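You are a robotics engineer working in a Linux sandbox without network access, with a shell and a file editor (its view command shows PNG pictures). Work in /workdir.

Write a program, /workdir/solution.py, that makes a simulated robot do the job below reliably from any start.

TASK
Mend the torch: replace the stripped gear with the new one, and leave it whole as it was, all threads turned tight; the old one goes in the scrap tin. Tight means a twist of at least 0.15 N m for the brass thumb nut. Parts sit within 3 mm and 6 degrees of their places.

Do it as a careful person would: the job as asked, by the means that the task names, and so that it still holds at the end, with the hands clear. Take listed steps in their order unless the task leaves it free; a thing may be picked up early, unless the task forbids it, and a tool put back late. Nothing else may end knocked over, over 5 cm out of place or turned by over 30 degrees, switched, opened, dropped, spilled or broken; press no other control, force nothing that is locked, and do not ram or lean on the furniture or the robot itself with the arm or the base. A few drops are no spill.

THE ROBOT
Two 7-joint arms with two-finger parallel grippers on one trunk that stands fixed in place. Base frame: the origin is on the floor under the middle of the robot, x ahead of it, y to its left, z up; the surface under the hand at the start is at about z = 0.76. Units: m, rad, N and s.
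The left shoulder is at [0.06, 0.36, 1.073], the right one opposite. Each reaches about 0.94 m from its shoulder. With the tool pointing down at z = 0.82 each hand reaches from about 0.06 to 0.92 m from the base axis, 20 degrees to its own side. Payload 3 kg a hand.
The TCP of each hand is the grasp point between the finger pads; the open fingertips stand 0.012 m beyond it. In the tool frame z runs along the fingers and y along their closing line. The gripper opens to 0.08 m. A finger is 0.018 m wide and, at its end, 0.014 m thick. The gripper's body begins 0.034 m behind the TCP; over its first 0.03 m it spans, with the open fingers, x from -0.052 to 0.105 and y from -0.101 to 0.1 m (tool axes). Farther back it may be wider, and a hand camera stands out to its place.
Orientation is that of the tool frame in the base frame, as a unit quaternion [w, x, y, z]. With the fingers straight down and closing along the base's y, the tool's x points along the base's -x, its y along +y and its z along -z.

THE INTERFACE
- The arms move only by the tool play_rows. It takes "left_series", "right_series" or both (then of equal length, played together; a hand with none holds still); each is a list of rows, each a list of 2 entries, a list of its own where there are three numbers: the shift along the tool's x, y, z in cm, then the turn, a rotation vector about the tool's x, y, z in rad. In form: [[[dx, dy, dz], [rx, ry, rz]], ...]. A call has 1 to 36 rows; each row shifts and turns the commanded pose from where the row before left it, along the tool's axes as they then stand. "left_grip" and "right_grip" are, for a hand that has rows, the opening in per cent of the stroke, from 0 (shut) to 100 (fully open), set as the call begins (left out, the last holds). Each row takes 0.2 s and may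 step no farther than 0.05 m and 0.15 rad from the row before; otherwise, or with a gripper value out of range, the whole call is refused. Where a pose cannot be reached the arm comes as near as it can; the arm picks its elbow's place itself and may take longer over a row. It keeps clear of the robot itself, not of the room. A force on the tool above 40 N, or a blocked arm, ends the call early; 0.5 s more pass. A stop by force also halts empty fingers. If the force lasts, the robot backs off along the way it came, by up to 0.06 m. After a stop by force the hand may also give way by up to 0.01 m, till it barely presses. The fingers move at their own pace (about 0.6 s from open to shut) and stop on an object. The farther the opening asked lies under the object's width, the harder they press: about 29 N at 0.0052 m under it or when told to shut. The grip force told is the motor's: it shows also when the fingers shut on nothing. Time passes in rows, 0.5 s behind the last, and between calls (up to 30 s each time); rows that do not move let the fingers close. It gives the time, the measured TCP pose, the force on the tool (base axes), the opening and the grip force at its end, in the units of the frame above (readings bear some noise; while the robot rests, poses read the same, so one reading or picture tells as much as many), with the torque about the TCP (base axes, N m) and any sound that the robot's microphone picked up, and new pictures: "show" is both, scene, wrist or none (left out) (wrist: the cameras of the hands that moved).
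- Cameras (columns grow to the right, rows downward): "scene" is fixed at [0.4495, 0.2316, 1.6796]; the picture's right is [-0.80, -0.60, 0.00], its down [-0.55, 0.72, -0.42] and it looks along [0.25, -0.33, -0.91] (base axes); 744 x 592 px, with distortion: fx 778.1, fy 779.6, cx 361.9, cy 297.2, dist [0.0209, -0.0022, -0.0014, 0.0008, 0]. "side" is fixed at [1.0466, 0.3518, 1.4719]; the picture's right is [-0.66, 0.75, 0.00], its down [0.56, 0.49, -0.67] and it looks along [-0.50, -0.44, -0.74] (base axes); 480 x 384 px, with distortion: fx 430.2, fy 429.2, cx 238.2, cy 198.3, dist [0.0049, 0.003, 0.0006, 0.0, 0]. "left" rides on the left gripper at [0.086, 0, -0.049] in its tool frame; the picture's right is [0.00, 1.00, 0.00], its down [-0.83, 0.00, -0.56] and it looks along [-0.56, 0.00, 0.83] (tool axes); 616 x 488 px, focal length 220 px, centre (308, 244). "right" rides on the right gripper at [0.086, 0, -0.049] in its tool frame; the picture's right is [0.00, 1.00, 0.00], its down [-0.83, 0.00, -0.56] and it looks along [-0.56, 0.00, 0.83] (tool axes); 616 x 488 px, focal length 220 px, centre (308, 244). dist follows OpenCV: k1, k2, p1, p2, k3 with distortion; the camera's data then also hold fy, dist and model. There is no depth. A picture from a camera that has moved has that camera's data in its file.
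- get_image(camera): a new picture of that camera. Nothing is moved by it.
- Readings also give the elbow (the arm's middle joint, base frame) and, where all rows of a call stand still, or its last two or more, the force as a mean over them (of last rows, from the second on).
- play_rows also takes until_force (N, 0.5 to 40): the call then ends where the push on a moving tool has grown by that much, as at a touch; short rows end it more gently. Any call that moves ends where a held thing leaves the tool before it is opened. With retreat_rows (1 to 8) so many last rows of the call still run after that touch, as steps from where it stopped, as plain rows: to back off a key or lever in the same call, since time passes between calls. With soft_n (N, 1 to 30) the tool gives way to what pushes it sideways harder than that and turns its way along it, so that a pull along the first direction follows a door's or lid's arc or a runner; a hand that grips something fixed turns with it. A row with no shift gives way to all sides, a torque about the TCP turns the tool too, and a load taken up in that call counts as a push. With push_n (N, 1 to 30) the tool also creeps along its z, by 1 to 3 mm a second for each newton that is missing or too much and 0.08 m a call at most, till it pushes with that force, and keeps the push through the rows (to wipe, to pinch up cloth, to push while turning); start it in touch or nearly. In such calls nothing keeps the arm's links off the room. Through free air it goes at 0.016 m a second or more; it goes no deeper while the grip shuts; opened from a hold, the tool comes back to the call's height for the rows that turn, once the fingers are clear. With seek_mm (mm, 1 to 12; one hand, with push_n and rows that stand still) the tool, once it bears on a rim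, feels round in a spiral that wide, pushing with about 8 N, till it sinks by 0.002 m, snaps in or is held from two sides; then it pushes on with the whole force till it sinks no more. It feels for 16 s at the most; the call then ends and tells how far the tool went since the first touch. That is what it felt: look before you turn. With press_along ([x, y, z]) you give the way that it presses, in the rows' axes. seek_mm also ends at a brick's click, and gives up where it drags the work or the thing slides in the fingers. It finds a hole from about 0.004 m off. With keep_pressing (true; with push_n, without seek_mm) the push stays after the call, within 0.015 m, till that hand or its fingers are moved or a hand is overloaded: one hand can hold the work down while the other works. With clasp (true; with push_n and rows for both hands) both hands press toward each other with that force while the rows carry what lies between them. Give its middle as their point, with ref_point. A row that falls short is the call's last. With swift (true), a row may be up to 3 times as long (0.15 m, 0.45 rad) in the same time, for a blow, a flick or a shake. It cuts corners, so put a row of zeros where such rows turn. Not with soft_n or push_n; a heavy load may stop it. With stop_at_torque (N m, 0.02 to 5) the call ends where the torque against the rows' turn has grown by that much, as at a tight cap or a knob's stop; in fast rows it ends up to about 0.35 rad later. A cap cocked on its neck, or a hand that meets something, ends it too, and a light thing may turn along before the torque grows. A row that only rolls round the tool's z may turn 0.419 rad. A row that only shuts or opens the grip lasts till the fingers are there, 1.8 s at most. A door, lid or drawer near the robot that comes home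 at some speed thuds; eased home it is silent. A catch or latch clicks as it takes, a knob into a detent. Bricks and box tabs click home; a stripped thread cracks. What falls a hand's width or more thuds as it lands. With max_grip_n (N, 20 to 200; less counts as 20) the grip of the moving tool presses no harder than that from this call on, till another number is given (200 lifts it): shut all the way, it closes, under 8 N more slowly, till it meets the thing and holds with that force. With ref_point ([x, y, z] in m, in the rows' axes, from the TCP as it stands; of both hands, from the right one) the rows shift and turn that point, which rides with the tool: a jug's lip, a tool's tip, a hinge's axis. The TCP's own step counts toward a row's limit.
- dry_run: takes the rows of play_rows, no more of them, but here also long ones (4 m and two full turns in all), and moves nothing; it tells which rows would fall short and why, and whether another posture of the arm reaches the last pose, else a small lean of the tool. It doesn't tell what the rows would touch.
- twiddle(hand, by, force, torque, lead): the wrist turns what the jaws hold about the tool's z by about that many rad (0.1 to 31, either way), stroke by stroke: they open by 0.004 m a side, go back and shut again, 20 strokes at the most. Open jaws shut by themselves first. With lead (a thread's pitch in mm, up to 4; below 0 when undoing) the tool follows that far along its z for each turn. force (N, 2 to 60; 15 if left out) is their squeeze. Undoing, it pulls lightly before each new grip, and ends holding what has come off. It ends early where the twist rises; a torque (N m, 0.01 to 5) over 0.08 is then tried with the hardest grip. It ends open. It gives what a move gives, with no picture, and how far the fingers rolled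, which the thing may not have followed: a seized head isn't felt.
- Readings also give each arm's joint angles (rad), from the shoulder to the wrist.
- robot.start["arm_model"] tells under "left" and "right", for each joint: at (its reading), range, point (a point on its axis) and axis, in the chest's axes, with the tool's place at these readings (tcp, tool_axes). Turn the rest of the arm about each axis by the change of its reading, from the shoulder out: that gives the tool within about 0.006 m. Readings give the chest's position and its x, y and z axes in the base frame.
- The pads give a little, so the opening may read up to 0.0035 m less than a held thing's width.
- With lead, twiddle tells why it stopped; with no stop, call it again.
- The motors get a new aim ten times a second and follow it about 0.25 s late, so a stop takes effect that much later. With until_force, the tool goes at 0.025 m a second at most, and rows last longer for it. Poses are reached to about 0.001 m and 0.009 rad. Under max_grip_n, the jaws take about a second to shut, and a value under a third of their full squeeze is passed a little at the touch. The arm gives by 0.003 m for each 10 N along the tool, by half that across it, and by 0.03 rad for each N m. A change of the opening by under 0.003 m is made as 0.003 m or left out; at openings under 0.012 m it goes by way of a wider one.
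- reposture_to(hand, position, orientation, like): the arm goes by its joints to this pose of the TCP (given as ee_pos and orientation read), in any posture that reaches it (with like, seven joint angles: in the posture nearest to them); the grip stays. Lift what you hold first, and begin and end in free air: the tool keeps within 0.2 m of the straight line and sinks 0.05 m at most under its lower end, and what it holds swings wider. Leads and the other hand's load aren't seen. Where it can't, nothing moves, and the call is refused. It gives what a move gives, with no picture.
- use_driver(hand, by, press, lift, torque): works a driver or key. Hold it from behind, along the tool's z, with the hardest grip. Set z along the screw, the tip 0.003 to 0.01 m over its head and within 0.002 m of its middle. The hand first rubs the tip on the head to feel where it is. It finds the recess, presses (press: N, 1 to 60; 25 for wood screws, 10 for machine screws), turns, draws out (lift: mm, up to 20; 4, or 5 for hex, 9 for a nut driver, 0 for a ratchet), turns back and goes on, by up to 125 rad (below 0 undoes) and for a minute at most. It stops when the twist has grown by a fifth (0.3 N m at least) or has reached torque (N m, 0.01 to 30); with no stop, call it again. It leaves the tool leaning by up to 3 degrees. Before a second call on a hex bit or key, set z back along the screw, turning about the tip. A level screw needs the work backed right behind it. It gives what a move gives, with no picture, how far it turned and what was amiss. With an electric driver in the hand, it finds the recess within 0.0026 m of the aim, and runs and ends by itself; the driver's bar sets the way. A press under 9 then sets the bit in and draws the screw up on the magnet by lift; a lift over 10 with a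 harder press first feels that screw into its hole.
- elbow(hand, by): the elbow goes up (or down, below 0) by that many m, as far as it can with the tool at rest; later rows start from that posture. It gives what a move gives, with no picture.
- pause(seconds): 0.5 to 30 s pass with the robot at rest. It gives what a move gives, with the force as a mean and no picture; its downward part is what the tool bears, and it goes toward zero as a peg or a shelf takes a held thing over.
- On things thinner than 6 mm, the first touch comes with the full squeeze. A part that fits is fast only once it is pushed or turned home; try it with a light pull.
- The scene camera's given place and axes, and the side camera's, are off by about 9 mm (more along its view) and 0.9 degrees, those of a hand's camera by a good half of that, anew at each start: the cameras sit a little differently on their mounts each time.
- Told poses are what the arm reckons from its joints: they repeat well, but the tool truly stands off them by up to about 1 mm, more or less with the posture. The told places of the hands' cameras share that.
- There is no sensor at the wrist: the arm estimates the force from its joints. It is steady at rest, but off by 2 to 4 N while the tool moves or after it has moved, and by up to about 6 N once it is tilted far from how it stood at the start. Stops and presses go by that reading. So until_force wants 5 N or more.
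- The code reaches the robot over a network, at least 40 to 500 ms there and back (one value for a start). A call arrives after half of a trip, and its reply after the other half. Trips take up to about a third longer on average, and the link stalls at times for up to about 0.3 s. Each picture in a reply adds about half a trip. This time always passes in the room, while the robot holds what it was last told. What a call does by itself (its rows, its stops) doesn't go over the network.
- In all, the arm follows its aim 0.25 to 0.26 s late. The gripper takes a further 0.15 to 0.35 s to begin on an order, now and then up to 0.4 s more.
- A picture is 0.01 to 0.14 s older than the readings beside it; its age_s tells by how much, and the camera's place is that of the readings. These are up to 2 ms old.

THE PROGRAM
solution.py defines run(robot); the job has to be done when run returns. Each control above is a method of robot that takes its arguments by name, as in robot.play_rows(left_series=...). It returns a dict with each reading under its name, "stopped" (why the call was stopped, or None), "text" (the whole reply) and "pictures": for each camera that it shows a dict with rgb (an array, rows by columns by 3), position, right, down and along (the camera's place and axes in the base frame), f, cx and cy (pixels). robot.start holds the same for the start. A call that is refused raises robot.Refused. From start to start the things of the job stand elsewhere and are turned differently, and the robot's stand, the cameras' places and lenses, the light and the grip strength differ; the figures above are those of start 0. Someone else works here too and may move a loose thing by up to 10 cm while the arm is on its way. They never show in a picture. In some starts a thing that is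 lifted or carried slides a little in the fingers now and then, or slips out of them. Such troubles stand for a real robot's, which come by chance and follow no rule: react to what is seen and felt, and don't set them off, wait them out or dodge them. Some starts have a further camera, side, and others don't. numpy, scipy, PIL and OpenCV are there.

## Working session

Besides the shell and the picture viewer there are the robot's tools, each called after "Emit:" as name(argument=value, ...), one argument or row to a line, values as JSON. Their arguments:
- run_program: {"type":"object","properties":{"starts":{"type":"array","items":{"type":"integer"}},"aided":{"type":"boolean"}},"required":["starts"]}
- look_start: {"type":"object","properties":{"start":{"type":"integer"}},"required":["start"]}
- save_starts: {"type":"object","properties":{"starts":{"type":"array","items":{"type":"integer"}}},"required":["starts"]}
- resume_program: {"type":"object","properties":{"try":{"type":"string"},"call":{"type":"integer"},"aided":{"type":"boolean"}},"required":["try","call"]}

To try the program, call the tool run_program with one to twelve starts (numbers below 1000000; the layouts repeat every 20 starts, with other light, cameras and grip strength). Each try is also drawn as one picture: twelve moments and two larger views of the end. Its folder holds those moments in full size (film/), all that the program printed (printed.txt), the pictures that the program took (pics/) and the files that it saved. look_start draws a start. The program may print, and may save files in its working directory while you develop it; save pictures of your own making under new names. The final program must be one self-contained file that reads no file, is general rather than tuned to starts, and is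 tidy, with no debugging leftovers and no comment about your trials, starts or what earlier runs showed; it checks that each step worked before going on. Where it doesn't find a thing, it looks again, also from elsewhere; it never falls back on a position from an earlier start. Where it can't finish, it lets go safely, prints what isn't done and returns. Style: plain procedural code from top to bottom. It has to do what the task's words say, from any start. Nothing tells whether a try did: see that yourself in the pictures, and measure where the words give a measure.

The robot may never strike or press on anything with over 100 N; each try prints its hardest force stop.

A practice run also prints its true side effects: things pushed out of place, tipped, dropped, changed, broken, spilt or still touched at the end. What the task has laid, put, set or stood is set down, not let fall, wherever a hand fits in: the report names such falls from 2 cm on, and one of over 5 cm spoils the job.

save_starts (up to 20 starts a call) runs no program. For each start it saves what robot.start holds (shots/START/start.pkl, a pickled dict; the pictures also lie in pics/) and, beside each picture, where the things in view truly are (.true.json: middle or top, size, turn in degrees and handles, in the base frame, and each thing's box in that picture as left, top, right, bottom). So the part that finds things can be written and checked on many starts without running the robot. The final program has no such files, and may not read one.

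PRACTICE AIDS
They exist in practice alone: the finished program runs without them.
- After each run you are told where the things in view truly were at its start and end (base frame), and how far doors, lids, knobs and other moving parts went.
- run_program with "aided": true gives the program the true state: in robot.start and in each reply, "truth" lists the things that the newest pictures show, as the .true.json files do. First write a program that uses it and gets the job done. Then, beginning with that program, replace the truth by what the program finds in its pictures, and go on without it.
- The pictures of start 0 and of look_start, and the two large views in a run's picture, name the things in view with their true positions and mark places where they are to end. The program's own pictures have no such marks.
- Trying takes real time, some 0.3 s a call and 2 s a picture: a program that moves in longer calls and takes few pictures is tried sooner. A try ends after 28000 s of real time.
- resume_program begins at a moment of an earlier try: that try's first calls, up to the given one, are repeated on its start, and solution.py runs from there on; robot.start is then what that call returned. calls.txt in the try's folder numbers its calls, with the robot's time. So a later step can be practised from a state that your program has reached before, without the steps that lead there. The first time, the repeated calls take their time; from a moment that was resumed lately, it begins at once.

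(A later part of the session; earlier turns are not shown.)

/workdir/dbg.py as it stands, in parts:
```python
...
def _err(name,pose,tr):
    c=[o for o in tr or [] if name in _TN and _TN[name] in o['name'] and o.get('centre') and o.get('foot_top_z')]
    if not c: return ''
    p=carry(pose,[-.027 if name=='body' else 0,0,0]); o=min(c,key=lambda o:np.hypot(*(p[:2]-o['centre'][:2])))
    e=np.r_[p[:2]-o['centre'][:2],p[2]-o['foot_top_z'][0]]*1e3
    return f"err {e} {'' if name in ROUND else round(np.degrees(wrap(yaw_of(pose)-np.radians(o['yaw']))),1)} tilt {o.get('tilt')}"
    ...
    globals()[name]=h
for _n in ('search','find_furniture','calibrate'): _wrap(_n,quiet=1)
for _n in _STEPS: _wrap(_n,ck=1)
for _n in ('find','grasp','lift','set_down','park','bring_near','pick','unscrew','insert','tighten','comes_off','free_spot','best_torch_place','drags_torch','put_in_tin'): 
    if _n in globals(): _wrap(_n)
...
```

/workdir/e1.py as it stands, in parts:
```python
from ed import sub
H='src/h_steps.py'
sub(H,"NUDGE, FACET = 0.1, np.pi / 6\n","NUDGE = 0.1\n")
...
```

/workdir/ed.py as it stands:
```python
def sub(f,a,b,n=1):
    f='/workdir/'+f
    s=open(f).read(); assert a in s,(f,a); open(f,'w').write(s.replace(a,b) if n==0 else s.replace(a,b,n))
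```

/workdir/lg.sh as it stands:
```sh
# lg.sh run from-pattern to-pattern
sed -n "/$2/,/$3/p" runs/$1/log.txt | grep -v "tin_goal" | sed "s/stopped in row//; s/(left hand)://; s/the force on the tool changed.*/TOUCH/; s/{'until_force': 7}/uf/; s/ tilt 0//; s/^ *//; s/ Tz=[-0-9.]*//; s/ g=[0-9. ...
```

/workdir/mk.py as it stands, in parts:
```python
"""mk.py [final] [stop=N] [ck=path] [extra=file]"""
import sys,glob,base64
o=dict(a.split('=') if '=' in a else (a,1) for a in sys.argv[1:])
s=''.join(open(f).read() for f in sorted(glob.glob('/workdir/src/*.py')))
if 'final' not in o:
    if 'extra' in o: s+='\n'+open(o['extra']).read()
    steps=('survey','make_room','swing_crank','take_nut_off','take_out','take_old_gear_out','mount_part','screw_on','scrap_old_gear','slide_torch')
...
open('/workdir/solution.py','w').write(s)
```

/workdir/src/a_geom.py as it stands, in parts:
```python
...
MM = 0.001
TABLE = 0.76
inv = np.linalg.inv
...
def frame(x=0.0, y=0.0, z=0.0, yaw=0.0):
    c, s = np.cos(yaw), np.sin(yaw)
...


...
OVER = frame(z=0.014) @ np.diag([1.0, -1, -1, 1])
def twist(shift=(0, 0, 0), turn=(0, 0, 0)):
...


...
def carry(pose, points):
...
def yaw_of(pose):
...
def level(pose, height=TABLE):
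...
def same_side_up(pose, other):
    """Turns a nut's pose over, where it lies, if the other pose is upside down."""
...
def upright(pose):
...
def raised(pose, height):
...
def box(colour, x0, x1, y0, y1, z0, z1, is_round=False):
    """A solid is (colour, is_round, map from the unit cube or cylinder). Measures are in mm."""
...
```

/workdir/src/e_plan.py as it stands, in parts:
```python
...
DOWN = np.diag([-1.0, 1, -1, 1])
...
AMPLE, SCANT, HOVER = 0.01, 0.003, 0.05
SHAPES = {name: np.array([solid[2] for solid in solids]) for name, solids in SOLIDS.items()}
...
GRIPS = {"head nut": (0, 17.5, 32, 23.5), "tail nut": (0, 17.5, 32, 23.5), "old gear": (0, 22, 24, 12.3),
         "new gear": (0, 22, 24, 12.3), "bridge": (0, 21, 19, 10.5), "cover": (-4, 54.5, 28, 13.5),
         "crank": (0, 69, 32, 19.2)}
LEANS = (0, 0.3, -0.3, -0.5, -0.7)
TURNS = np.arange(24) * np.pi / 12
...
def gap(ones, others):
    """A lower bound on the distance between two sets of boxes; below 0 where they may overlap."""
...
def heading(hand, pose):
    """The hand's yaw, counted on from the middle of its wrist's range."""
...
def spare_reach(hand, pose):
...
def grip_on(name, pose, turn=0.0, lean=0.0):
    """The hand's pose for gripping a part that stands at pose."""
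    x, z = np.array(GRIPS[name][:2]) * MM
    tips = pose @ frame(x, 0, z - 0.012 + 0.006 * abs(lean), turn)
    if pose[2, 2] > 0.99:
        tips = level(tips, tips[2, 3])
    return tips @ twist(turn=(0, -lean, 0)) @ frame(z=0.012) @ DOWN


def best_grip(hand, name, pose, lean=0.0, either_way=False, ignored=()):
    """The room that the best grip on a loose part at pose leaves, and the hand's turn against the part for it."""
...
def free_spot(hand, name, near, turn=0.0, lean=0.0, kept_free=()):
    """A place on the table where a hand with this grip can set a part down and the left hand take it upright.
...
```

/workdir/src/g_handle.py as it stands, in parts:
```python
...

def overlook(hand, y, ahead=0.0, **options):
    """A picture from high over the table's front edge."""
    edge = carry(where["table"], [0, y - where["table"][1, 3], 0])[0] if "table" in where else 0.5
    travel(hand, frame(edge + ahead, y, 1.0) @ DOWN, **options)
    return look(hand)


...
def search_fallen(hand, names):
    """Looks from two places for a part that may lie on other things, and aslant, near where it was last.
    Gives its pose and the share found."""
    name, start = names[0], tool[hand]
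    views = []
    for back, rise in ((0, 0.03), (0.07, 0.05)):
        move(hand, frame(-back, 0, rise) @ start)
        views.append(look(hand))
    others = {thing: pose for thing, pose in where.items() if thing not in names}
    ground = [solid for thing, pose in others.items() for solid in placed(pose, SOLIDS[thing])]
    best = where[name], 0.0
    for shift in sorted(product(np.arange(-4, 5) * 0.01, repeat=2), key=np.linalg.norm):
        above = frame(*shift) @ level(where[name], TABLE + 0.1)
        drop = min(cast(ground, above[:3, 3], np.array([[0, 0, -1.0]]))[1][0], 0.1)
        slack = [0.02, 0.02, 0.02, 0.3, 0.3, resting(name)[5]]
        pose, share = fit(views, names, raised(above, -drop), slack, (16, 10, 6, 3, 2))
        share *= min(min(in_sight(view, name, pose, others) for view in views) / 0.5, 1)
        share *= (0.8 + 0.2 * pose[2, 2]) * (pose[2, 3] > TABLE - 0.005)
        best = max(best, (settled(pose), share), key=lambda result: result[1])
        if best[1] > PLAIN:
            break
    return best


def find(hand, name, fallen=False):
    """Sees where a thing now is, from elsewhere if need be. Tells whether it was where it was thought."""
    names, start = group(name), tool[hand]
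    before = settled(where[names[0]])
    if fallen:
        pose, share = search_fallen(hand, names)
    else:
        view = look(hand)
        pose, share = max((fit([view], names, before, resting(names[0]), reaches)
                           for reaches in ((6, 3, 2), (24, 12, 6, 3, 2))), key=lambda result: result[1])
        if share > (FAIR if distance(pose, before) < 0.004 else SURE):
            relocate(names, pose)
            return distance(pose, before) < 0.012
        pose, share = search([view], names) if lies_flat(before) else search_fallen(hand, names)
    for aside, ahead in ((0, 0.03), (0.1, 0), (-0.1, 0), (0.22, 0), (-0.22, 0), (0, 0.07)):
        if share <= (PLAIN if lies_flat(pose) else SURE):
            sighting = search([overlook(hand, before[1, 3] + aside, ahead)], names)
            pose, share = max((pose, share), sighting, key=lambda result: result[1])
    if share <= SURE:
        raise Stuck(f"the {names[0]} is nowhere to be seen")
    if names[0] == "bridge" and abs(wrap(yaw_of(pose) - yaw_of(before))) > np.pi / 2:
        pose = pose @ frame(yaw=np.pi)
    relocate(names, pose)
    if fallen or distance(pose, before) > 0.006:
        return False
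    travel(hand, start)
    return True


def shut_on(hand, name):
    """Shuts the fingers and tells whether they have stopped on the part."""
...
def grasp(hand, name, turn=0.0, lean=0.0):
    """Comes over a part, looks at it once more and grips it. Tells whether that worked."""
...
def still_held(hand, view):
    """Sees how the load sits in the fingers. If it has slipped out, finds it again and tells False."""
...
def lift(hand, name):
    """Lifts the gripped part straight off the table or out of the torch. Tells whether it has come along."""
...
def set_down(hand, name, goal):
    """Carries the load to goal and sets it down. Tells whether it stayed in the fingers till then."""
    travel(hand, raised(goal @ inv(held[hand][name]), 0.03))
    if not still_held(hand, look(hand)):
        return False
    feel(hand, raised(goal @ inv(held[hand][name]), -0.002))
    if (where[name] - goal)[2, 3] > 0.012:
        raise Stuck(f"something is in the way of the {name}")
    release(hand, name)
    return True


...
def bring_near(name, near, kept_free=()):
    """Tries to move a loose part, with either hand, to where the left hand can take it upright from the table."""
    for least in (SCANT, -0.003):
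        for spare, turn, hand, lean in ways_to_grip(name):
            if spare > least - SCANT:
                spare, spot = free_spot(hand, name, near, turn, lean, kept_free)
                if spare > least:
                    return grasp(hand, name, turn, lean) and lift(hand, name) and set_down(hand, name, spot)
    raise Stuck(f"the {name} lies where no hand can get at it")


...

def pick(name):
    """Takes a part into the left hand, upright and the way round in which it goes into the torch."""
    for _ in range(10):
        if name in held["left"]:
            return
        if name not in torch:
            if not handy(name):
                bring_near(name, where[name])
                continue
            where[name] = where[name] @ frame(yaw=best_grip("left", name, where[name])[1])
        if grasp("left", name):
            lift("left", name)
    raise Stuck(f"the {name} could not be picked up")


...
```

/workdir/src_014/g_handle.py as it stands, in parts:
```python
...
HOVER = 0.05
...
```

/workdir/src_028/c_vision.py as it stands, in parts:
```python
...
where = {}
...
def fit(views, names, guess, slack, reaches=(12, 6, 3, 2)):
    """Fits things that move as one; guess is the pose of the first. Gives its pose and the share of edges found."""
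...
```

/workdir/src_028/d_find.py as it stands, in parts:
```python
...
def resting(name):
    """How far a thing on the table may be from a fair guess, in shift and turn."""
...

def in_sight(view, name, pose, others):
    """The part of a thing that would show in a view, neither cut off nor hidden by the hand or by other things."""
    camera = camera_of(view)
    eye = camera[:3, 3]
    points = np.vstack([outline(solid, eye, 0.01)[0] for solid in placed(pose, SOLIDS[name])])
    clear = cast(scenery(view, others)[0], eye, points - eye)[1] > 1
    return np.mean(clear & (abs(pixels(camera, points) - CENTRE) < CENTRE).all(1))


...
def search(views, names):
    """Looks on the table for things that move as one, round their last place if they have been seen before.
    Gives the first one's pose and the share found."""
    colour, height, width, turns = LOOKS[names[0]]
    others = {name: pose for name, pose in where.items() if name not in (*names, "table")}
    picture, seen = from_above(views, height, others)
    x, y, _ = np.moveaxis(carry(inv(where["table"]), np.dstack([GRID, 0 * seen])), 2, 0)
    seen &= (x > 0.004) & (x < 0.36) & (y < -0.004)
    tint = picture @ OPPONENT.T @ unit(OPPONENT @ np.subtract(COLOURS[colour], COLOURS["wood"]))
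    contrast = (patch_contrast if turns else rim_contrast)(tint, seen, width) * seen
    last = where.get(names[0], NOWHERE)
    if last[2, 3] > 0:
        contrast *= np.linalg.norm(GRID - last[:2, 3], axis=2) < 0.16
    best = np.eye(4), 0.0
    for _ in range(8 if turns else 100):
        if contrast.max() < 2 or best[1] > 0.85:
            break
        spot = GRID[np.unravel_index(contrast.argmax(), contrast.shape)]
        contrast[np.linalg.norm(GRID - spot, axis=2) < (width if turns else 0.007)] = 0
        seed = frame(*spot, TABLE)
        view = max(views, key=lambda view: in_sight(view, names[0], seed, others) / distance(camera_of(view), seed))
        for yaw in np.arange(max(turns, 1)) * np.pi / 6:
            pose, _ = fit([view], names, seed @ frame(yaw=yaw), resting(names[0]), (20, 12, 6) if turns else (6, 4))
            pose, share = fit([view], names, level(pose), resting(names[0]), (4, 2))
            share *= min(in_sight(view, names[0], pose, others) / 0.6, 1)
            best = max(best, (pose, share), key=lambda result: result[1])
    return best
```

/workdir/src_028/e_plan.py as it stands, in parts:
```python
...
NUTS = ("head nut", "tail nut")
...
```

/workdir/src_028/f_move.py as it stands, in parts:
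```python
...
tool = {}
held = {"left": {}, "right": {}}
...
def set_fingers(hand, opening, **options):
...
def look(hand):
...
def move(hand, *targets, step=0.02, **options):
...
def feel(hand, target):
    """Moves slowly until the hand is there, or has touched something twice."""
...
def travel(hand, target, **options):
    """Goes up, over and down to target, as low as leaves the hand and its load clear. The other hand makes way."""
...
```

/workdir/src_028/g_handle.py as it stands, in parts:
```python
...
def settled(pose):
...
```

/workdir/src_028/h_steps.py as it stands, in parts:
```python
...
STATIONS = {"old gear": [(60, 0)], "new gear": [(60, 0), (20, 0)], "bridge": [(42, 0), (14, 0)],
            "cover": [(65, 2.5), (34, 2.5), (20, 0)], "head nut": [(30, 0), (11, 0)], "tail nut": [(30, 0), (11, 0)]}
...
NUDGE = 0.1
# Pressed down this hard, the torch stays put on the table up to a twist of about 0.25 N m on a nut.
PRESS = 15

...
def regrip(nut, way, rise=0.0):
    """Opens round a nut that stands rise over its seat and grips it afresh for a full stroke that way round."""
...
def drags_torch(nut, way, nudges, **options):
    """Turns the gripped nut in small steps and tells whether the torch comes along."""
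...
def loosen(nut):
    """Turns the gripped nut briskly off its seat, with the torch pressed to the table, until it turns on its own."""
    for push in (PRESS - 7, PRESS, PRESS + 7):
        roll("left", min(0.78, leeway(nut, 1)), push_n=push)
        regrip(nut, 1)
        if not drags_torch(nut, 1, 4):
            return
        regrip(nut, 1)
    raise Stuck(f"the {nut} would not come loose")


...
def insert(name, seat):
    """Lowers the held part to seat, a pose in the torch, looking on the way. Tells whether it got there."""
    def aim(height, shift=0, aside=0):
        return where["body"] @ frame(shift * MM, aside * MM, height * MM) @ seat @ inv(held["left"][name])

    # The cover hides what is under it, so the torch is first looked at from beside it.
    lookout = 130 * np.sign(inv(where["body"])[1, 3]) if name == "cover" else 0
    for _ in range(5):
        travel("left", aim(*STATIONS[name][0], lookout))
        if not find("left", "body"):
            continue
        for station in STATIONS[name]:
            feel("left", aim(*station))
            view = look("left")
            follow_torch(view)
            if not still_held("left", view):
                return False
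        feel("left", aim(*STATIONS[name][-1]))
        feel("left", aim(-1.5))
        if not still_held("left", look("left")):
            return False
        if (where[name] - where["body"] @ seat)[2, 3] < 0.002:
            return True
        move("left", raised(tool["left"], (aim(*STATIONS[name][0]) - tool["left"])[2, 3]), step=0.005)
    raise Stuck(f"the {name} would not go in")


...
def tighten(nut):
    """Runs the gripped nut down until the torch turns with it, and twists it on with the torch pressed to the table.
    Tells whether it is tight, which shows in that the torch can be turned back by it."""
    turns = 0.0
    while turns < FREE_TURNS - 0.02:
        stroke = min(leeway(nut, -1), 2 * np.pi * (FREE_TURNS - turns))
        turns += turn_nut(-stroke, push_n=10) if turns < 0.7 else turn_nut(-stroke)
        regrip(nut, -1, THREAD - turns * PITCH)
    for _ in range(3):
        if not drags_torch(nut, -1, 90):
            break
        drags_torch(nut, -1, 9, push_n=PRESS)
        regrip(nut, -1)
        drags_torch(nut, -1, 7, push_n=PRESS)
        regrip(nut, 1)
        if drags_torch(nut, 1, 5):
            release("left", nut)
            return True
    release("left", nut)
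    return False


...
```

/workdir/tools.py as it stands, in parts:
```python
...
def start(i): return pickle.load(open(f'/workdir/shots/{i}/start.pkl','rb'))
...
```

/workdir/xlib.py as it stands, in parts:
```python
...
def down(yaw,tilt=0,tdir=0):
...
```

View /workdir/v/a.png

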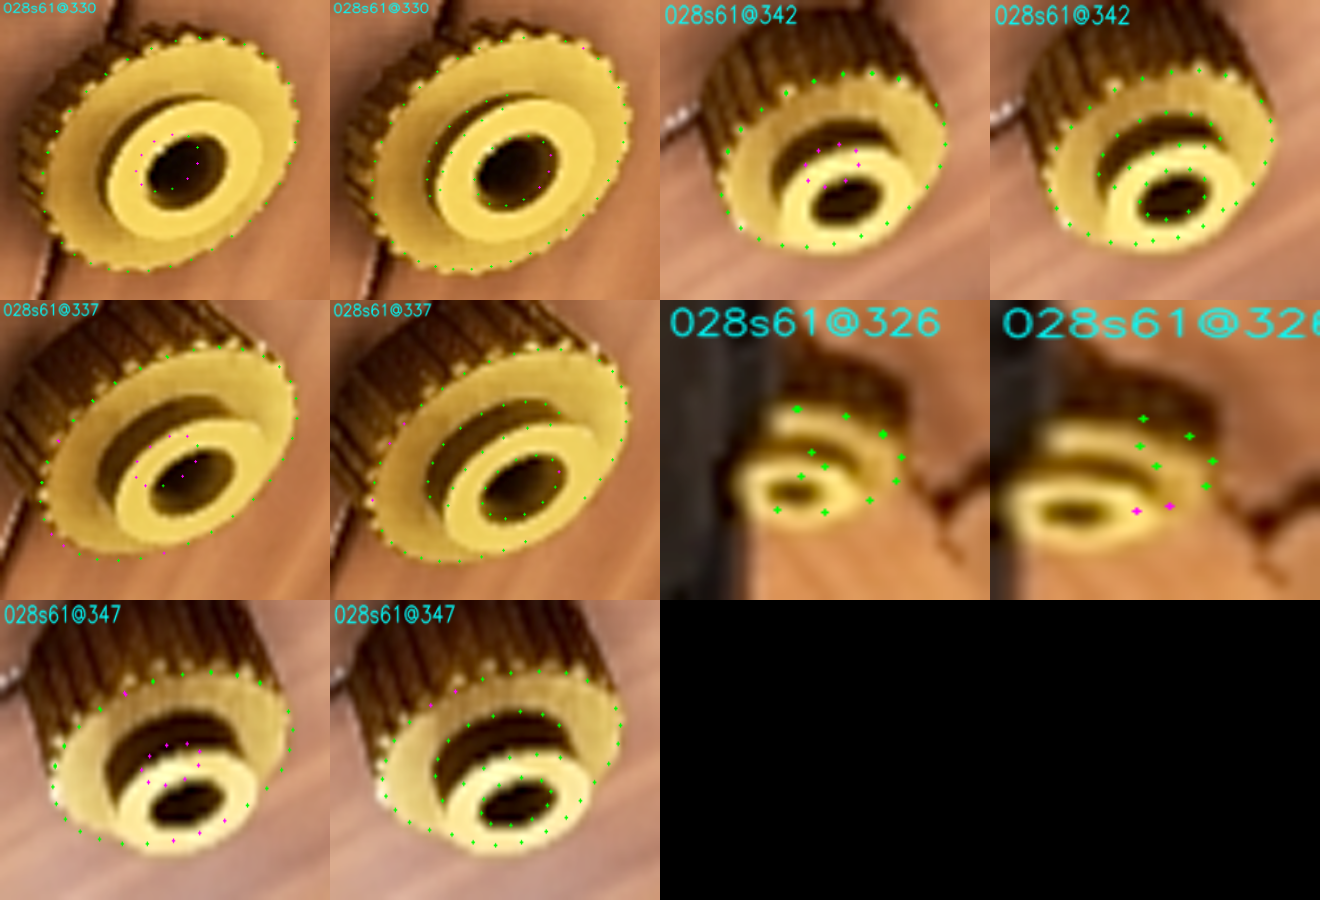

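```bash
cd /workdir && python3 - <<'E'
from ed import sub
# ---- search
sub('src/d_find.py','''def in_sight(view, name, pose, others):''','''def ways_up(name, pose):
    """A thing's pose and, for a nut, also the pose in which it lies there the other way up."""
    return [pose, pose @ OVER] if name in NUTS else [pose]


def is_vacant(pose, others):
    """Whether a thing can be at a pose, which it can't where another one already is."""
    core = pose @ box(None, -6, 6, -6, 6, 5, 9)[2]
    return all(gap(core[None], place @ SHAPES[name]) > 0 for name, place in others.items())


def in_sight(view, name, pose, others):''')
sub('src/d_find.py','''        for yaw in np.arange(max(turns, 1)) * np.pi / 6:
            pose, _ = fit([view], names, seed @ frame(yaw=yaw), resting(names[0]), (20, 12, 6) if turns else (6, 4))
            pose, share = fit([view], names, level(pose), resting(names[0]), (4, 2))
            share *= min(in_sight(view, names[0], pose, others) / 0.6, 1)
''','''        for guess in [seed @ frame(yaw=turn * np.pi / 6) for turn in range(turns)] or ways_up(names[0], seed):
            pose, _ = fit([view], names, guess, resting(names[0]), (20, 12, 6) if turns else (6, 4))
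            pose, share = fit([view], names, same_side_up(level(pose), pose), resting(names[0]), (4, 2))
            share *= min(in_sight(view, names[0], pose, others) / 0.6, 1) * is_vacant(pose, others)
''')
sub('src/g_handle.py','''        pose, share = fit(views, names, raised(above, -drop), slack, (16, 10, 6, 3, 2))
        share *= min(min(in_sight(view, name, pose, others) for view in views) / 0.5, 1)
        share *= (0.8 + 0.2 * pose[2, 2]) * (pose[2, 3] > TABLE - 0.005)
        best = max(best, (settled(pose), share), key=lambda result: result[1])
''','''        for guess in ways_up(name, raised(above, -drop)):
            pose, share = fit(views, names, guess, slack, (16, 10, 6, 3, 2))
            share *= min(min(in_sight(view, name, pose, others) for view in views) / 0.5, 1)
            share *= (0.8 + 0.2 * abs(pose[2, 2])) * is_vacant(pose, others)
            best = max(best, (settled(pose), share), key=lambda result: result[1])
''')
sub('src/g_handle.py','''        pose, share = max((fit([view], names, before, resting(names[0]), reaches)
                           for reaches in ((6, 3, 2), (24, 12, 6, 3, 2))), key=lambda result: result[1])
''','''        pose, share = max((fit([view], names, guess, resting(names[0]), reaches) for guess in ways_up(names[0], before)
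                           for reaches in ((6, 3, 2), (24, 12, 6, 3, 2))), key=lambda result: result[1])
''')
sub('src/e_plan.py','''    tips = pose @ frame(x, 0, z - 0.012 + 0.006 * abs(lean), turn)
    if pose[2, 2] > 0.99:''','''    tips = upright(pose) @ frame(x, 0, z - 0.012 + 0.006 * abs(lean), turn)
    if abs(pose[2, 2]) > 0.99:''')
sub('src/e_plan.py','LEANS = (0, 0.3, -0.3, -0.5, -0.7)','LEANS = np.arange(-7, 4) / 10')
E
grep -n "SOLIDS\[\|table" src/d_find.py | head -30; grep -n "pose\[2, 3\] > TABLE" src/*.py
```

```text
53:    """A picture of the plane at a height over the table, made up of the nearest views, and which cells it shows."""
82:    """Finds the table's near left corner and the leaflet that stands behind the work."""
92:        where["table"] = frame(x0 + CELL * np.interp(left, ys, front), left, TABLE, np.arctan(front[0] - front[1]))
109:    """How far a thing on the table may be from a fair guess, in shift and turn."""
128:    points = np.vstack([outline(solid, eye, 0.01)[0] for solid in placed(pose, SOLIDS[name])])
151:    """Looks on the table for things that move as one, round their last place if they have been seen before.
154:    others = {name: pose for name, pose in where.items() if name not in (*names, "table")}
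156:    x, y, _ = np.moveaxis(carry(inv(where["table"]), np.dstack([GRID, 0 * seen])), 2, 0)
```

```bash
cd /workdir && python3 - <<'E'
from ed import sub
sub('src/d_find.py','box(None, -6, 6, -6, 6, 5, 9)[2]','box(None, -6, 6, -6, 6, 6.5, 7.5)[2]')
sub('src/g_handle.py','''def overlook(hand, y, ahead=0.0, **options):
    """A picture from high over the table's front edge."""
    edge = carry(where["table"], [0, y - where["table"][1, 3], 0])[0] if "table" in where else 0.5
    travel(hand, frame(edge + ahead, y, 1.0) @ DOWN, **options)
    return look(hand)
''','''def over_edge(y, ahead):
    """A place high over the table's front edge."""
    edge = carry(where["table"], [0, y - where["table"][1, 3], 0])[0] if "table" in where else 0.5
    return frame(edge + ahead, y, 1.0)


def overlook(hand, y, ahead=0.0, **options):
    travel(hand, over_edge(y, ahead) @ DOWN, **options)
    return look(hand)
''')
sub('src/g_handle.py','''    travel(hand, raised(goal @ inv(held[hand][name]), 0.03))
''','''    goal = same_side_up(goal, DOWN @ held[hand][name])
    travel(hand, raised(goal @ inv(held[hand][name]), 0.03))
''')
sub('src/g_handle.py','for least in (SCANT, -0.003):','for least in (SCANT, -0.003, -0.008):')
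sub('src/g_handle.py','''def pick(name):''','''def turn_over(nut):
    """Rights a nut that the left hand holds upside down: the right hand takes it by its top and sets it down."""
    near, meeting = where[nut], over_edge(0, 0.09)
    if not travel("left", meeting @ DOWN):
        move("left", meeting @ twist(turn=(-np.pi / 2, 0, 0)) @ frame(yaw=np.pi / 4) @ DOWN)
    if not still_held("left", look("left")):
        return
    grip = tool["left"] @ DOWN @ frame(z=0.014 - 2 * GRIPS[nut][1] * MM, yaw=np.pi / 2)
    grip = grip @ frame(yaw=np.pi) @ twist(turn=(0, 0, 0))
    move("right", grip @ frame(z=-2 * HOVER), grip @ frame(z=-0.02), opening=0.04)
    feel("right", grip)
    giver, taker = ("left", "right") if shut_on("right", nut) else ("right", "left")
    set_fingers(giver, 0.04)
    move(giver, tool[giver] @ frame(z=-2 * HOVER))
    if taker == "right":
        held["left"], held["right"] = {}, {nut: inv(grip_on(nut, frame()))}
    set_down(taker, nut, free_spot(taker, nut, near)[1])


def pick(name):''')
sub('src/g_handle.py','''            where[name] = where[name] @ frame(yaw=best_grip("left", name, where[name])[1])
        if grasp("left", name):
            lift("left", name)
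''','''            turn = best_grip("left", name, where[name])[1]
            where[name] = same_side_up(upright(where[name]) @ frame(yaw=turn), where[name])
        if grasp("left", name) and lift("left", name) and where[name][2, 2] < 0:
            turn_over(name)
''')
sub('src/h_steps.py','''        travel("left", aim(*STATIONS[name][0], lookout))
        if not find("left", "body"):
''','''        if travel("left", aim(*STATIONS[name][0], lookout)) and not still_held("left", look("left")):
            return False
        if not find("left", "body"):
''')
sub('src/h_steps.py','''# Pressed down this hard, the torch stays put on the table up to a twist of about 0.25 N m on a nut.
PRESS = 15''','''# Pressed down this hard, the torch stays put on the table up to a twist of about 0.25 N m on a nut.
PRESS = 22''')
sub('src/h_steps.py','(PRESS - 7, PRESS, PRESS + 7)','(8, 15, PRESS)')
sub('src/h_steps.py','''        drags_torch(nut, -1, 9, push_n=PRESS)
        regrip(nut, -1)
        drags_torch(nut, -1, 7, push_n=PRESS)
        regrip(nut, 1)
''','''        drags = 0
        for _ in range(4):
            drags += drags_torch(nut, -1, 8, push_n=PRESS)
            if drags == 2:
                break
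            regrip(nut, -1)
        regrip(nut, 1)
''')
E
cat > t21.py <<'E'
from dev import *
where['table']=frame(.6,.5,.76)
meeting=over_edge(0,.09)
L=meeting@twist(turn=(-np.pi/2,0,0))@frame(yaw=np.pi/4)@DOWN
print(L, heading('left',L), spare_reach('left',L))
for s in (1,-1):
  R=L@frame(z=2*.0175-.014,yaw=s*np.pi/2)@DOWN
  print(R, heading('right',R), spare_reach('right',R))
E
python3 t21.py
```

```text
[[-0.71 -0.71  0.    0.69]
 [-0.    0.   -1.    0.  ]
 [ 0.71 -0.71 -0.    1.  ]
 [ 0.    0.    0.    1.  ]] 2.220446049250313e-16 0.14766858317105935
[[ 0.71  0.71  0.    0.69]
 [-0.    0.    1.   -0.02]
 [ 0.71 -0.71  0.    1.  ]
 [ 0.    0.    0.    1.  ]] 3.141592653589793 0.10020647051130566
[[-0.71 -0.71  0.    0.69]
 [ 0.   -0.    1.   -0.02]
 [-0.71  0.71  0.    1.  ]
 [ 0.    0.    0.    1.  ]] -2.220446049250313e-16 0.15285022169880946
```

```bash
cd /workdir && python3 - <<'E'
from ed import sub
sub('src/g_handle.py','''    grip = tool["left"] @ DOWN @ frame(z=0.014 - 2 * GRIPS[nut][1] * MM, yaw=np.pi / 2)
    grip = grip @ frame(yaw=np.pi) @ twist(turn=(0, 0, 0))
    move("right", grip @ frame(z=-2 * HOVER), grip @ frame(z=-0.02), opening=0.04)
    feel("right", grip)
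    giver, taker = ("left", "right") if shut_on("right", nut) else ("right", "left")
    set_fingers(giver, 0.04)
    move(giver, tool[giver] @ frame(z=-2 * HOVER))
    if taker == "right":
        held["left"], held["right"] = {}, {nut: inv(grip_on(nut, frame()))}
    set_down(taker, nut, free_spot(taker, nut, near)[1])
''','''    grip = where[nut] @ grip_on(nut, frame(), np.pi / 2)
    move("right", grip @ frame(z=-0.1), grip @ frame(z=-0.025), opening=0.04)
    feel("right", grip)
    if shut_on("right", nut):
        held["left"], held["right"] = {}, {nut: inv(grip_on(nut, frame()))}
    holder, free = ("left", "right") if held["left"] else ("right", "left")
    set_fingers(free, 0.04)
    move(free, tool[free] @ frame(z=-0.1))
    set_down(holder, nut, free_spot(holder, nut, near)[1])
''')
sub('dbg.py',"'put_in_tin')","'put_in_tin','turn_over','search_fallen')")
sub('dbg.py',"for _n in ('search','find_furniture','calibrate')","for _n in ('search','find_furniture','calibrate','search_fallen')")
sub('dbg.py',"'put_in_tin','turn_over','search_fallen')","'put_in_tin','turn_over')")
sub('dbg.py',"p=carry(pose,[-.027 if name=='body' else 0,0,0])","p=carry(upright(pose),[-.027 if name=='body' else 0,0,0])")
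sub('dbg.py',"""y{np.degrees(yaw_of(T)):.1f})\"""","""y{np.degrees(yaw_of(T)):.1f}{'' if T[2,2]>.99 else ' T%.0f'%np.degrees(np.arccos(np.clip(T[2,2],-1,1)))})\"""")
E
grep "^ck" runs/028_start61/log.txt; python3 mk.py ck=runs/028_start61/ck13.pkl
```

```text
ck1 survey  call 17 t=44 real=104
ck2 make_room  call 40 t=111 real=190
ck3 swing_crank  call 54 t=137 real=227
ck4 take_nut_off tail nut call 131 t=290 real=488
ck5 slide_torch  call 131 t=290 real=488
ck6 take_nut_off head nut call 208 t=438 real=725
ck7 take_out cover call 220 t=465 real=764
ck8 take_out bridge call 232 t=490 real=791
ck9 take_old_gear_out  call 244 t=517 real=821
ck10 mount_part new gear call 264 t=551 real=861
ck11 mount_part bridge call 284 t=584 real=900
ck12 mount_part cover call 306 t=624 real=966
ck13 swing_crank  call 309 t=630 real=971
```

Emit:
resume_program(
  try="028_start61",
  call=309,
  aided=true,
)

```text
start 61: the program ran to its end; ended at 861 s after 91 calls; force stops 0; side effects: none; picture: runs/029_start61/film.png
truly, at the start (base frame, m): torch body middle [0.812, 0.136, 0.792], turned -92.0 degrees; new gear middle [0.822, -0.119, 0.769], turned -92.0 degrees; torch cover middle [0.811, 0.109, 0.798], turned -92.0 degrees; brass thumb nut middle [0.813, 0.169, 0.818], turned -92.0 degrees; brass thumb nut middle [0.808, 0.03, 0.818], turned -92.0 degrees; torch crank middle [0.809, 0.068, 0.842], turned -92.0 degrees; scrap top [0.926, -0.14, 0.764], turned 49.0 degrees
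truly, at the end (base frame, m): torch body middle [0.802, 0.152, 0.792], turned -96.0 degrees; new gear middle [0.8, 0.135, 0.781], turned -126.0 degrees; torch cover middle [0.799, 0.124, 0.798], turned -96.0 degrees; brass thumb nut middle [0.727, 0.099, 0.767], turned 16.0 degrees; brass thumb nut middle [0.803, 0.348, 0.767], turned 3.0 degrees; torch crank middle [0.811, 0.099, 0.842], turned -1.0 degrees; stripped gear middle [0.833, 0.447, 0.769], turned -124.0 degrees; scrap top [0.926, -0.14, 0.764], turned 49.0 degrees; scrap tin middle [0.926, -0.14, 0.771], turned 49.0 degrees; leaflet middle [0.991, 0.145, 0.905], turned -90.0 degrees; pepper mill middle [1.12, -0.15, 0.85], turned 90.0 degrees; marmalade jar middle [1.13, 0.05, 0.822], turned -90.0 degrees; salt shaker middle [1.14, -0.07, 0.804], turned 90.0 degrees
truly, parts that move: dial turns from 0 (shut) to 355 (open) degrees: 0 at the start, 0 to 0 on the way, 0 at the end
Not done: something is in the way of the head nut
```

```bash
cd /workdir && bash lg.sh 029_start61 "> screw_on head" "ZZZ" 150 | grep -v "^fit.*nut q=0.[0-4]" | grep -v "^< \|^> " | head -150 | awk '!/^fit/ || $3!=p {print} {p=$3}'
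```

```text
#310 [635] l n=20 0.032 (817.7 407.0 828.4 y-119.7) F=[1.4, -1.2, 0.9] w=0.0324 
fit@311 head nut q=0.96 (818.7 406.6 760.0 y-119.7) d=[-0.1 0.8 0. -0. -0.1 -0. ] err [ 0.7 -0.4 0. ] 
#312 [638] l n=3 (817.8 406.0 808.2 y-119.7) F=[1.5, -0.6, 1.4] w=0.0324 
#313 [640] l n=8 uf (819.1 406.2 777.4 y-119.7) F=[1.6, -1.1, 1.3] w=0.0324 
#314 [641] l n=1 0 g36 (819.0 406.5 777.2 y-119.7) F=[1.1, -1.2, 1.0] w=0.023 
#315 [643] l n=5 (818.9 406.2 796.5 y-119.7) F=[0.6, -1.2, -1.4] w=0.023 
look@316 held head nut err [-0.1 0.7 0.5] tilt 1 w=0.023
#317 [645] l n=31 (818.9 406.8 855.2 y-119.7) F=[1.0, -1.1, 0.0] w=0.0074 STOP: 4 the held thing left the tool; the commanded pose is now the measured
look@318 held head nut err [40.7 -1.6 77.5] tilt 180 w=0.0
#319 [647] l n=1 0.032 (818.9 406.9 854.9 y-119.7) F=[0.6, -1.0, 0.1] w=0.032 
#320 [648] l n=2 (819.1 407.3 884.6 y-119.7) F=[0.7, -0.7, 0.5] w=0.032 
#322 [651] l n=4 (748.5 406.1 905.5 y-119.7) F=[2.8, -1.2, -0.5] w=0.032 
#324 [658] l n=7 0.032 (778.7 409.3 828.6 y-104.7) F=[0.9, 1.0, 0.8] w=0.032 
fit@325 head nut q=0.90 (778.4 409.2 774.0 y-104.7 T180) d=[ 0.3 -0.2 -0. 0. 0.1 -0. ] err [0.4 0.2 0. ] tilt 180
#326 [660] l n=3 (777.8 409.1 808.3 y-104.7) F=[1.2, -1.2, 1.1] w=0.032 
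#327 [663] l n=8 uf (779.6 408.6 778.1 y-104.7) F=[1.5, -0.4, 1.6] w=0.032 
#328 [664] l n=1 0 g36 (779.3 408.9 777.6 y-104.7) F=[1.4, -0.9, 2.0] w=0.023 
#329 [666] l n=5 (779.6 408.7 797.9 y-104.7) F=[0.1, -0.9, -1.5] w=0.023 
look@330 held head nut err [-1.1 0.6 0.1] tilt 180 w=0.023
#331 [678] l n=34 (769.6 0.7 999.4 y-0.2) F=[0.4, -1.0, 0.8] w=0.023 
#332 [682] l n=14 (774.6 -1.0 1001.4 y0.2 T90) F=[-1.9, 2.5, 1.2] w=0.023 
look@333 held head nut err [ 0.5 -6.4 13.1] tilt 90 w=0.023
#334 [689] r n=28 0.04 (775.4 -45.6 1001.0 y0.5 T90) F=[0.2, 0.8, 1.1] w=0.0398 
#335 [691] r n=7 uf (774.5 -20.8 1000.2 y0.5 T90) F=[3.4, 0.0, 1.1] w=0.0398 
#336 [693] r n=1 0 g36 (774.3 -20.9 1000.5 y0.3 T90) F=[2.9, -0.1, 1.5] w=0.0242 
#337 [694] l n=1 0.04 (774.2 -0.9 1000.5 y0.4 T90) F=[-1.3, 1.9, 1.8] w=0.0402 
#338 [696] l n=6 (773.7 98.8 1000.9 y0.4 T90) F=[-1.1, 2.7, 2.1] w=0.0402 
#339 [701] l n=18 (449.3 449.9 1028.4 y0.1) F=[2.3, -0.7, 0.7] w=0.0402 
#340 [708] r n=28 (726.4 -31.2 807.7 y60.0) F=[-0.5, -0.7, -1.3] w=0.0242 
look@341 held head nut err [ 0.1 -0.4 0.5] w=0.0242
fit@341 head nut q=0.67 (726.1 -31.4 789.8 y60.1) d=[-0. -0. 0.3 0.1 -4.5 -0. ] err [ 0.1 -0.4 0.8] 
#342 [711] r n=8 uf (727.5 -31.7 777.6 y60.0) F=[-0.6, -3.0, 4.0] w=0.0242 
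#343 [712] r n=1 0.032 (727.5 -31.7 777.6 y60.0) F=[0.7, -2.2, 0.3] w=0.032 
#344 [714] r n=5 (727.1 -32.3 825.3 y60.0) F=[2.1, -0.6, -1.5] w=0.032 
#345 [720] r n=26 (448.1 -449.1 1029.3 y-0.2) F=[0.1, -0.9, -0.7] w=0.032 
#346 [727] l n=28 0.032 (724.8 -31.7 827.7 y59.8) F=[1.8, 0.4, 2.8] w=0.032 
fit@347 head nut q=0.96 (727.9 -31.1 760.0 y60.0) d=[ 0.8 -0. 0. -0. -0.2 -0. ] err [-0.1 0.9 0. ] 
#348 [729] l n=3 (727.3 -32.6 807.6 y59.8) F=[0.4, -0.1, 1.3] w=0.032 
#349 [731] l n=8 uf (728.6 -30.7 776.9 y59.9) F=[1.3, -1.2, 0.7] w=0.032 
#350 [733] l n=1 0 g36 (727.9 -31.1 776.8 y60.2) F=[1.1, -1.6, 1.1] w=0.0242 
#351 [734] l n=5 (728.2 -30.8 796.8 y60.2) F=[1.0, -0.3, -1.8] w=0.0242 
look@352 held head nut err [1.5 2. 0.4] w=0.0242
fit@352 head nut q=0.62 (728.5 -30.1 779.9 y60.1) d=[-0. -0. -0.4 0. -5.2 -0. ] err [ 1.5 1.9 -0.1] 
#353 [738] l n=18 (753.8 38.0 878.1 y64.0) F=[0.7, -0.9, -0.9] w=0.0035 STOP: 9 the held thing left the tool; the commanded pose is now the measured o
look@354 held head nut err [-46.9 35.8 101.1] tilt 180 w=0.0
#355 [740] l n=1 0.032 (753.8 37.9 878.1 y64.0) F=[0.8, -1.9, -0.2] w=0.032 
#356 [741] l n=2 (753.8 38.0 908.2 y64.0) F=[1.0, -0.6, -0.9] w=0.032 
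#358 [744] l n=4 (683.7 37.6 927.8 y64.0) F=[2.2, -0.3, -0.9] w=0.032 
#360 [767] l n=21 (449.3 449.9 1028.3 y0.0) F=[1.2, -1.6, 1.2] w=0.032 
#361 [773] r n=28 0.032 (800.6 -4.4 829.1 y-86.0 T40) F=[-1.0, 0.6, 2.9] w=0.032 
fit@362 head nut q=1.00 (800.8 2.4 774.0 y63.8 T180) d=[-0.8 1.4 -0. -0. -0. -0. ] err [-0.2 -0.6 0. ] tilt 180
#363 [776] r n=3 (801.4 -5.2 809.2 y-86.7 T40) F=[1.0, -1.0, 2.2] w=0.032 
#364 [778] r n=8 uf (801.4 -5.2 778.6 y-85.9 T40) F=[0.1, -0.1, 0.3] w=0.032 
#365 [779] r n=1 0 g36 (801.5 -5.3 778.7 y-85.9 T40) F=[0.1, -0.1, 0.2] w=0.0226 
#366 [781] r n=5 (801.2 -5.5 798.5 y-85.9 T40) F=[-0.5, 0.2, 0.0] w=0.0226 
look@367 held head nut err [-0.3 -3.1 -0.7] tilt 180 w=0.0226
#368 [784] r n=6 (745.7 -38.3 809.1 y-59.8 T40) F=[1.2, 0.2, -0.4] w=0.0226 
look@369 held head nut err [ 0.8 -3. -0.6] tilt 180 w=0.0226
#370 [788] r n=9 uf (746.3 -38.1 778.6 y-59.7 T40) F=[-0.9, 0.0, 2.1] w=0.0226 
#371 [789] r n=1 0.032 (745.5 -38.2 776.5 y-59.8 T39) F=[-0.5, -0.3, -0.7] w=0.0328 
#372 [790] r n=5 (745.4 -38.0 826.3 y-59.8 T39) F=[0.3, 0.2, -1.3] w=0.0328 
#373 [796] r n=26 (450.5 -450.4 1029.9 y0.0) F=[-0.8, -0.7, -0.7] w=0.0328 
#374 [803] l n=28 0.032 (741.8 -31.1 824.4 y60.2) F=[0.4, -0.3, 0.0] w=0.032 
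fit@375 head nut q=1.00 (741.5 -28.9 774.0 y60.0 T180) d=[ 2.4 -1.4 -0. 0. 0.2 -0. ] err [0.5 0.1 0. ] tilt 180
#376 [805] l n=2 (741.0 -29.3 807.7 y59.7) F=[0.8, -0.7, 2.5] w=0.032 
#377 [807] l n=8 uf (741.5 -29.0 777.7 y60.1) F=[0.7, -1.7, 2.1] w=0.032 
#378 [809] l n=1 0 g36 (741.6 -28.7 777.6 y60.1) F=[1.0, -1.6, 2.5] w=0.0238 
#379 [810] l n=5 (741.7 -29.1 797.0 y60.1) F=[0.6, -1.2, 1.4] w=0.0238 
look@380 held head nut err [0.8 1.6 0.5] tilt 180 w=0.0238
fit@380 head nut q=0.51 (741.8 -28.4 793.4 y59.9 T179) d=[-0. -0. 0.1 -0. 6.7 0. ] err [0.8 1.7 0.4] tilt 180
#381 [818] l n=21 (769.7 0.2 999.4 y0.2) F=[-0.7, -1.5, -0.6] w=0.0238 
#382 [822] l n=14 (774.0 -0.7 1000.6 y-0.4 T90) F=[-1.8, 2.3, 2.8] w=0.0238 
look@383 held head nut err [ 0.6 -6.9 11.9] tilt 90 w=0.0238
#384 [829] r n=28 0.04 (774.8 -44.8 999.0 y-0.7 T91) F=[-0.3, 2.2, 0.9] w=0.0398 
#385 [831] r n=7 uf (774.0 -19.6 1000.0 y-0.2 T90) F=[-0.3, 0.9, 0.1] w=0.0398 
#386 [833] r n=1 0 g36 (773.6 -19.5 1000.2 y-0.2 T90) F=[-0.7, 1.1, 0.2] w=0.0234 
#387 [834] l n=1 0.04 (774.4 -0.4 1000.7 y-0.4 T90) F=[-1.1, 3.6, 2.6] w=0.0398 
#388 [836] l n=6 (774.5 99.9 1000.1 y-0.3 T90) F=[-0.8, 2.8, 1.8] w=0.0398 
#389 [841] l n=18 (449.2 448.8 1031.0 y0.0) F=[1.3, -1.6, 0.5] w=0.0398 
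#390 [844] r n=28 (751.5 -27.8 999.5 y49.0 T29) F=[0.6, 0.6, 0.1] w=0.0234 ['right hand out of reach, approached as far as the arm can: row 14 (row 14
look@391 held head nut err [-1.8 3.4 5.2] tilt 29 w=0.0234
fit@391 head nut q=0.87 (748.4 -21.1 985.2 y49.1 T29) d=[ 0. 0. 1.1 -0.1 6.3 -0. ] err [-1.6 2.9 6.2] tilt 29
#393 [852] r n=57 uf (747.4 -30.9 908.8 y53.8 T18) F=[-1.4, -2.6, 0.8] w=0.0234 ['right hand out of reach, approached as far as the arm can: row 7 (ro
#394 [853] l n=1 0.0478 (449.4 448.5 1031.0 y0.0) F=[1.3, -1.7, 0.7] w=0.048 
#395 [854] l n=4 (450.0 450.0 1029.8 y-0.1) F=[2.6, -0.3, 0.5] w=0.048 
#396 [856] r n=10 (746.6 -31.8 908.9 y54.5 T16) F=[-0.4, -1.4, -0.7] w=0.0234 ['right hand out of reach, approached as far as the arm can: row 2 (row 
look@397 held head nut err [-1.4 1.2 3.1] tilt 16 w=0.0234
fit@397 head nut q=0.78 (744.6 -27.8 893.1 y54.6 T16) d=[ 0. 0. -0. -0. 3.8 -0. ] err [-1.4 1.2 3.1] tilt 16
#398 [858] r n=34 uf (746.5 -34.0 893.0 y55.1 T14) F=[-1.0, -1.8, -0.2] w=0.0234 ['right hand out of reach, approached as far as the arm can: row 5 (r
#399 [860] r n=1 0.0314 (746.4 -33.8 893.0 y55.1 T14) F=[-0.9, -1.8, -0.3] w=0.0312 
#400 [861] r n=24 (746.9 -34.9 921.0 y54.4 T14) F=[-0.2, -0.8, -1.1] w=0.0312 ['right hand out of reach, approached as far as the arm can: row 2 (row 
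```

```bash
cd /workdir && grep "^ *#390\|^ *#393" runs/029_start61/log.txt | cut -c100-900; grep -l "out of reach" runs/0[12]*_start*/log.txt; python3 - <<'E'
import pickle,numpy as np
s=pickle.load(open('/workdir/shots/0/start.pkl','rb'))
for h in ('left','right'):
    m=s['arm_model'][h]
    print(h,[ (j['range']) for j in m['joints']] if 'joints' in m else m)
print([k for k in s])
E
```

```text
 ['right hand out of reach, approached as far as the arm can: row 14 (row 14: joint 1 at its end (1 is at the shoulder); short by 0.001 m and 0.052 rad)']
-0.16 w=0.0234 g=32.3  ['right hand out of reach, approached as far as the arm can: row 7 (row 7: joint 1 at its end (1 is at the shoulder); short by 0.005 m and 0.017 rad)']
runs/016_start21/log.txt
runs/018_start21/log.txt
runs/023_start21/log.txt
runs/029_start61/log.txt
left {'at': [0.14312, -0.02915, 0.04625, 2.14274, 0.00192, 1.02782, 0.18867], 'range': [[-2.86234, 2.86234], [-1.72788, 1.72788], [-2.86234, 2.86234], [0.10472, 3.03687], [-2.86234, 2.86234], [-0.57596, 3.12414], [-3.64774, 2.07694]], 'point': [[0.06, 0.36, 0.0], [0.06, 0.36, 0.0], [0.0509, 0.3613, 0.3159], [0.1319, 0.3458, 0.3183], [0.4967, 0.2761, 0.1906], [0.4967, 0.2761, 0.1906], [0.5832, 0.2596, 0.0836]], 'axis': [[0.0, 0.0, -1.0], [0.1426, 0.9898, 0.0], [0.0288, -0.0042, -0.9996], [0.1882, 0.9821, 0.0013], [-0.8411, 0.1605, 0.5165], [0.1872, 0.9823, -0.0002], [-0.0002, 0.0003, 1.0]], 'slides': [False, False, False, False, False, False, False], 'tcp': [0.5832, 0.2595, -0.0164], 'tool_axes': [[-1.0, -0.0003, -0.0002], [-0.0003, 1.0, -0.0003], [0.0002, -0.0003, -1.0]]}
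right {'at': [0.26232, -0.02758, 0.07487, 2.0354, 0.00227, 1.13394, 0.33475], 'range': [[-2.86234, 2.86234], [-1.72788, 1.72788], [-2.86234, 2.86234], [0.10472, 3.03687], [-2.86234, 2.86234], [-0.57596, 3.12414], [-3.64774, 2.07694]], 'point': [[0.06, -0.36, 0.0], [0.06, -0.36, 0.0], [0.0516, -0.3623, 0.3159], [0.1294, -0.335, 0.3181], [0.4908, -0.2085, 0.2303], [0.4908, -0.2085, 0.2303], [0.5738, -0.1795, 0.1233]], 'axis': [[0.0, 0.0, 1.0], [-0.2592, 0.9658, 0.0], [-0.0266, -0.0071, 0.9996], [-0.3307, 0.9437, -0.0021], [0.8552, 0.2988, -0.4234], [-0.3298, 0.944, 0.0], [-0.0003, -0.0002, -1.0]], 'slides': [False, False, False, False, False, False, False], 'tcp': [0.5738, -0.1796, 0.0233], 'tool_axes': [[-1.0, -0.0013, 0.0003], [-0.0013, 1.0, -0.0002], [-0.0003, -0.0002, -1.0]]}
['stopped', 'text', 'clock', 'left_ee_pos', 'left_orientation', 'left_ft_force', 'left_ft_torque', 'left_grip_width', 'left_grasp_force', 'left_joint angles', 'left_elbow', 'right_ee_pos', 'right_orientation', 'right_ft_force', 'right_ft_torque', 'right_grip_width', 'right_grasp_force', 'right_joint angles', 'right_elbow', 'chest position', 'chest axes', 'pictures', 'arm_model']
```

```bash
cd /workdir && grep "out of reach" runs/023_start21/log.txt | sed 's/F=.*\[.left hand/ left hand/' | cut -c1-330; grep -B8 -m1 "out of reach" runs/023_start21/log.txt | cut -c1-120; python3 - <<'E'
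from ed import sub
sub('dbg.py',"""g={r[hand+'_grasp_force']}\"""","""g={r[hand+'_grasp_force']}"+(f" q={np.round(r[hand+'_joint angles'],1)}" if len(rows)>9 else '')""")
E
```

```text
    #652 [1240] r n=53   (661.4 -102.6 836.8 y12.6) F=[-0.1, 0.9, 1.6] Tz=0.1 w=0.0108 g=19.0  ['right hand out of reach, approached as far as the arm can: row 1 (row 1: the arm is stretched; short by 0.002 m and 0.07 rad)']
      #655 [1246] r n=16   (658.8 -103.8 927.3 y12.6) F=[-1.0, 1.8, 2.0] Tz=0.05 w=0.0108 g=18.8  ['right hand out of reach, approached as far as the arm can: row 6 (row 6: the arm is stretched; short by 0.019 m and 0.0 rad)']
      #657 [1251] r n=11   (657.1 -104.4 945.0 y12.6) F=[1.4, 1.5, 0.2] Tz=0.1 w=0.0108 g=19.4  ['right hand out of reach, approached as far as the arm can: row 2 (row 2: the arm is stretched; short by 0.019 m and 0.0 rad)']
      #659 [1255] r n=12   (654.8 -105.8 963.0 y12.6) F=[1.0, 2.6, 0.5] Tz=0.07 w=0.0108 g=19.7  ['right hand out of reach, approached as far as the arm can: row 2 (row 2: the arm is stretched; short by 0.019 m and 0.0 rad)']
      #661 [1261] r n=13   (653.8 -105.9 973.5 y12.6) F=[1.7, 2.2, 0.3] Tz=0.07 w=0.0108 g=19.5  ['right hand out of reach, approached as far as the arm can: row 1 (row 1: the arm is stretched; short by 0.008 m and 0.0 rad)']
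      #663 [1268] r n=17   (652.0 -106.9 993.3 y12.4) F=[0.4, 1.1, 1.0] Tz=0.16 w=0.0108 g=19.5  ['right hand out of reach, approached as far as the arm can: row 2 (row 2: the arm is stretched; short by 0.008 m and 0.0 rad)']
      #667 [1279] r n=16   (676.4 -109.5 1000.0 y10.3) F=[-0.9, 1.1, 1.8] Tz=0.15 w=0.0108 g=19.3  ['right hand out of reach, approached as far as the arm can: row 7 (row 7: the arm is stretched; short by 0.015 m and 0.122 rad)']
    #648 [1227] r n=1 0 {'max_grip_n': 20} (732.0 -60.8 783.4 y-59.9) F=[-1.3, 1.3, 2.1] Tz=0.14 w=0.0108 g=16.2  
  < grasp True 19s
  > lift right old gear
    #649 [1229] r n=5   (731.7 -60.7 803.1 y-59.9) F=[-1.0, -0.5, 0.1] Tz=0.04 w=0.0108 g=16.5  
    look@650 held old gear err [-1.2 -0.1 -0.2]  tilt 0 w=0.0108
    fit@650 old gear q=0.83 (726.8 -54.1 781.1 y0.1) d=[ 0.  -0.   1.3  0.   4.5 -0. ] err [-1.2 -0.1  1.1]  tilt 0
  < lift True 6s
  > put_in_tin right 5.2360 -0.7000
    #652 [1240] r n=53   (661.4 -102.6 836.8 y12.6) F=[-0.1, 0.9, 1.6] Tz=0.1 w=0.0108 g=19.0  ['right hand out of reach
```

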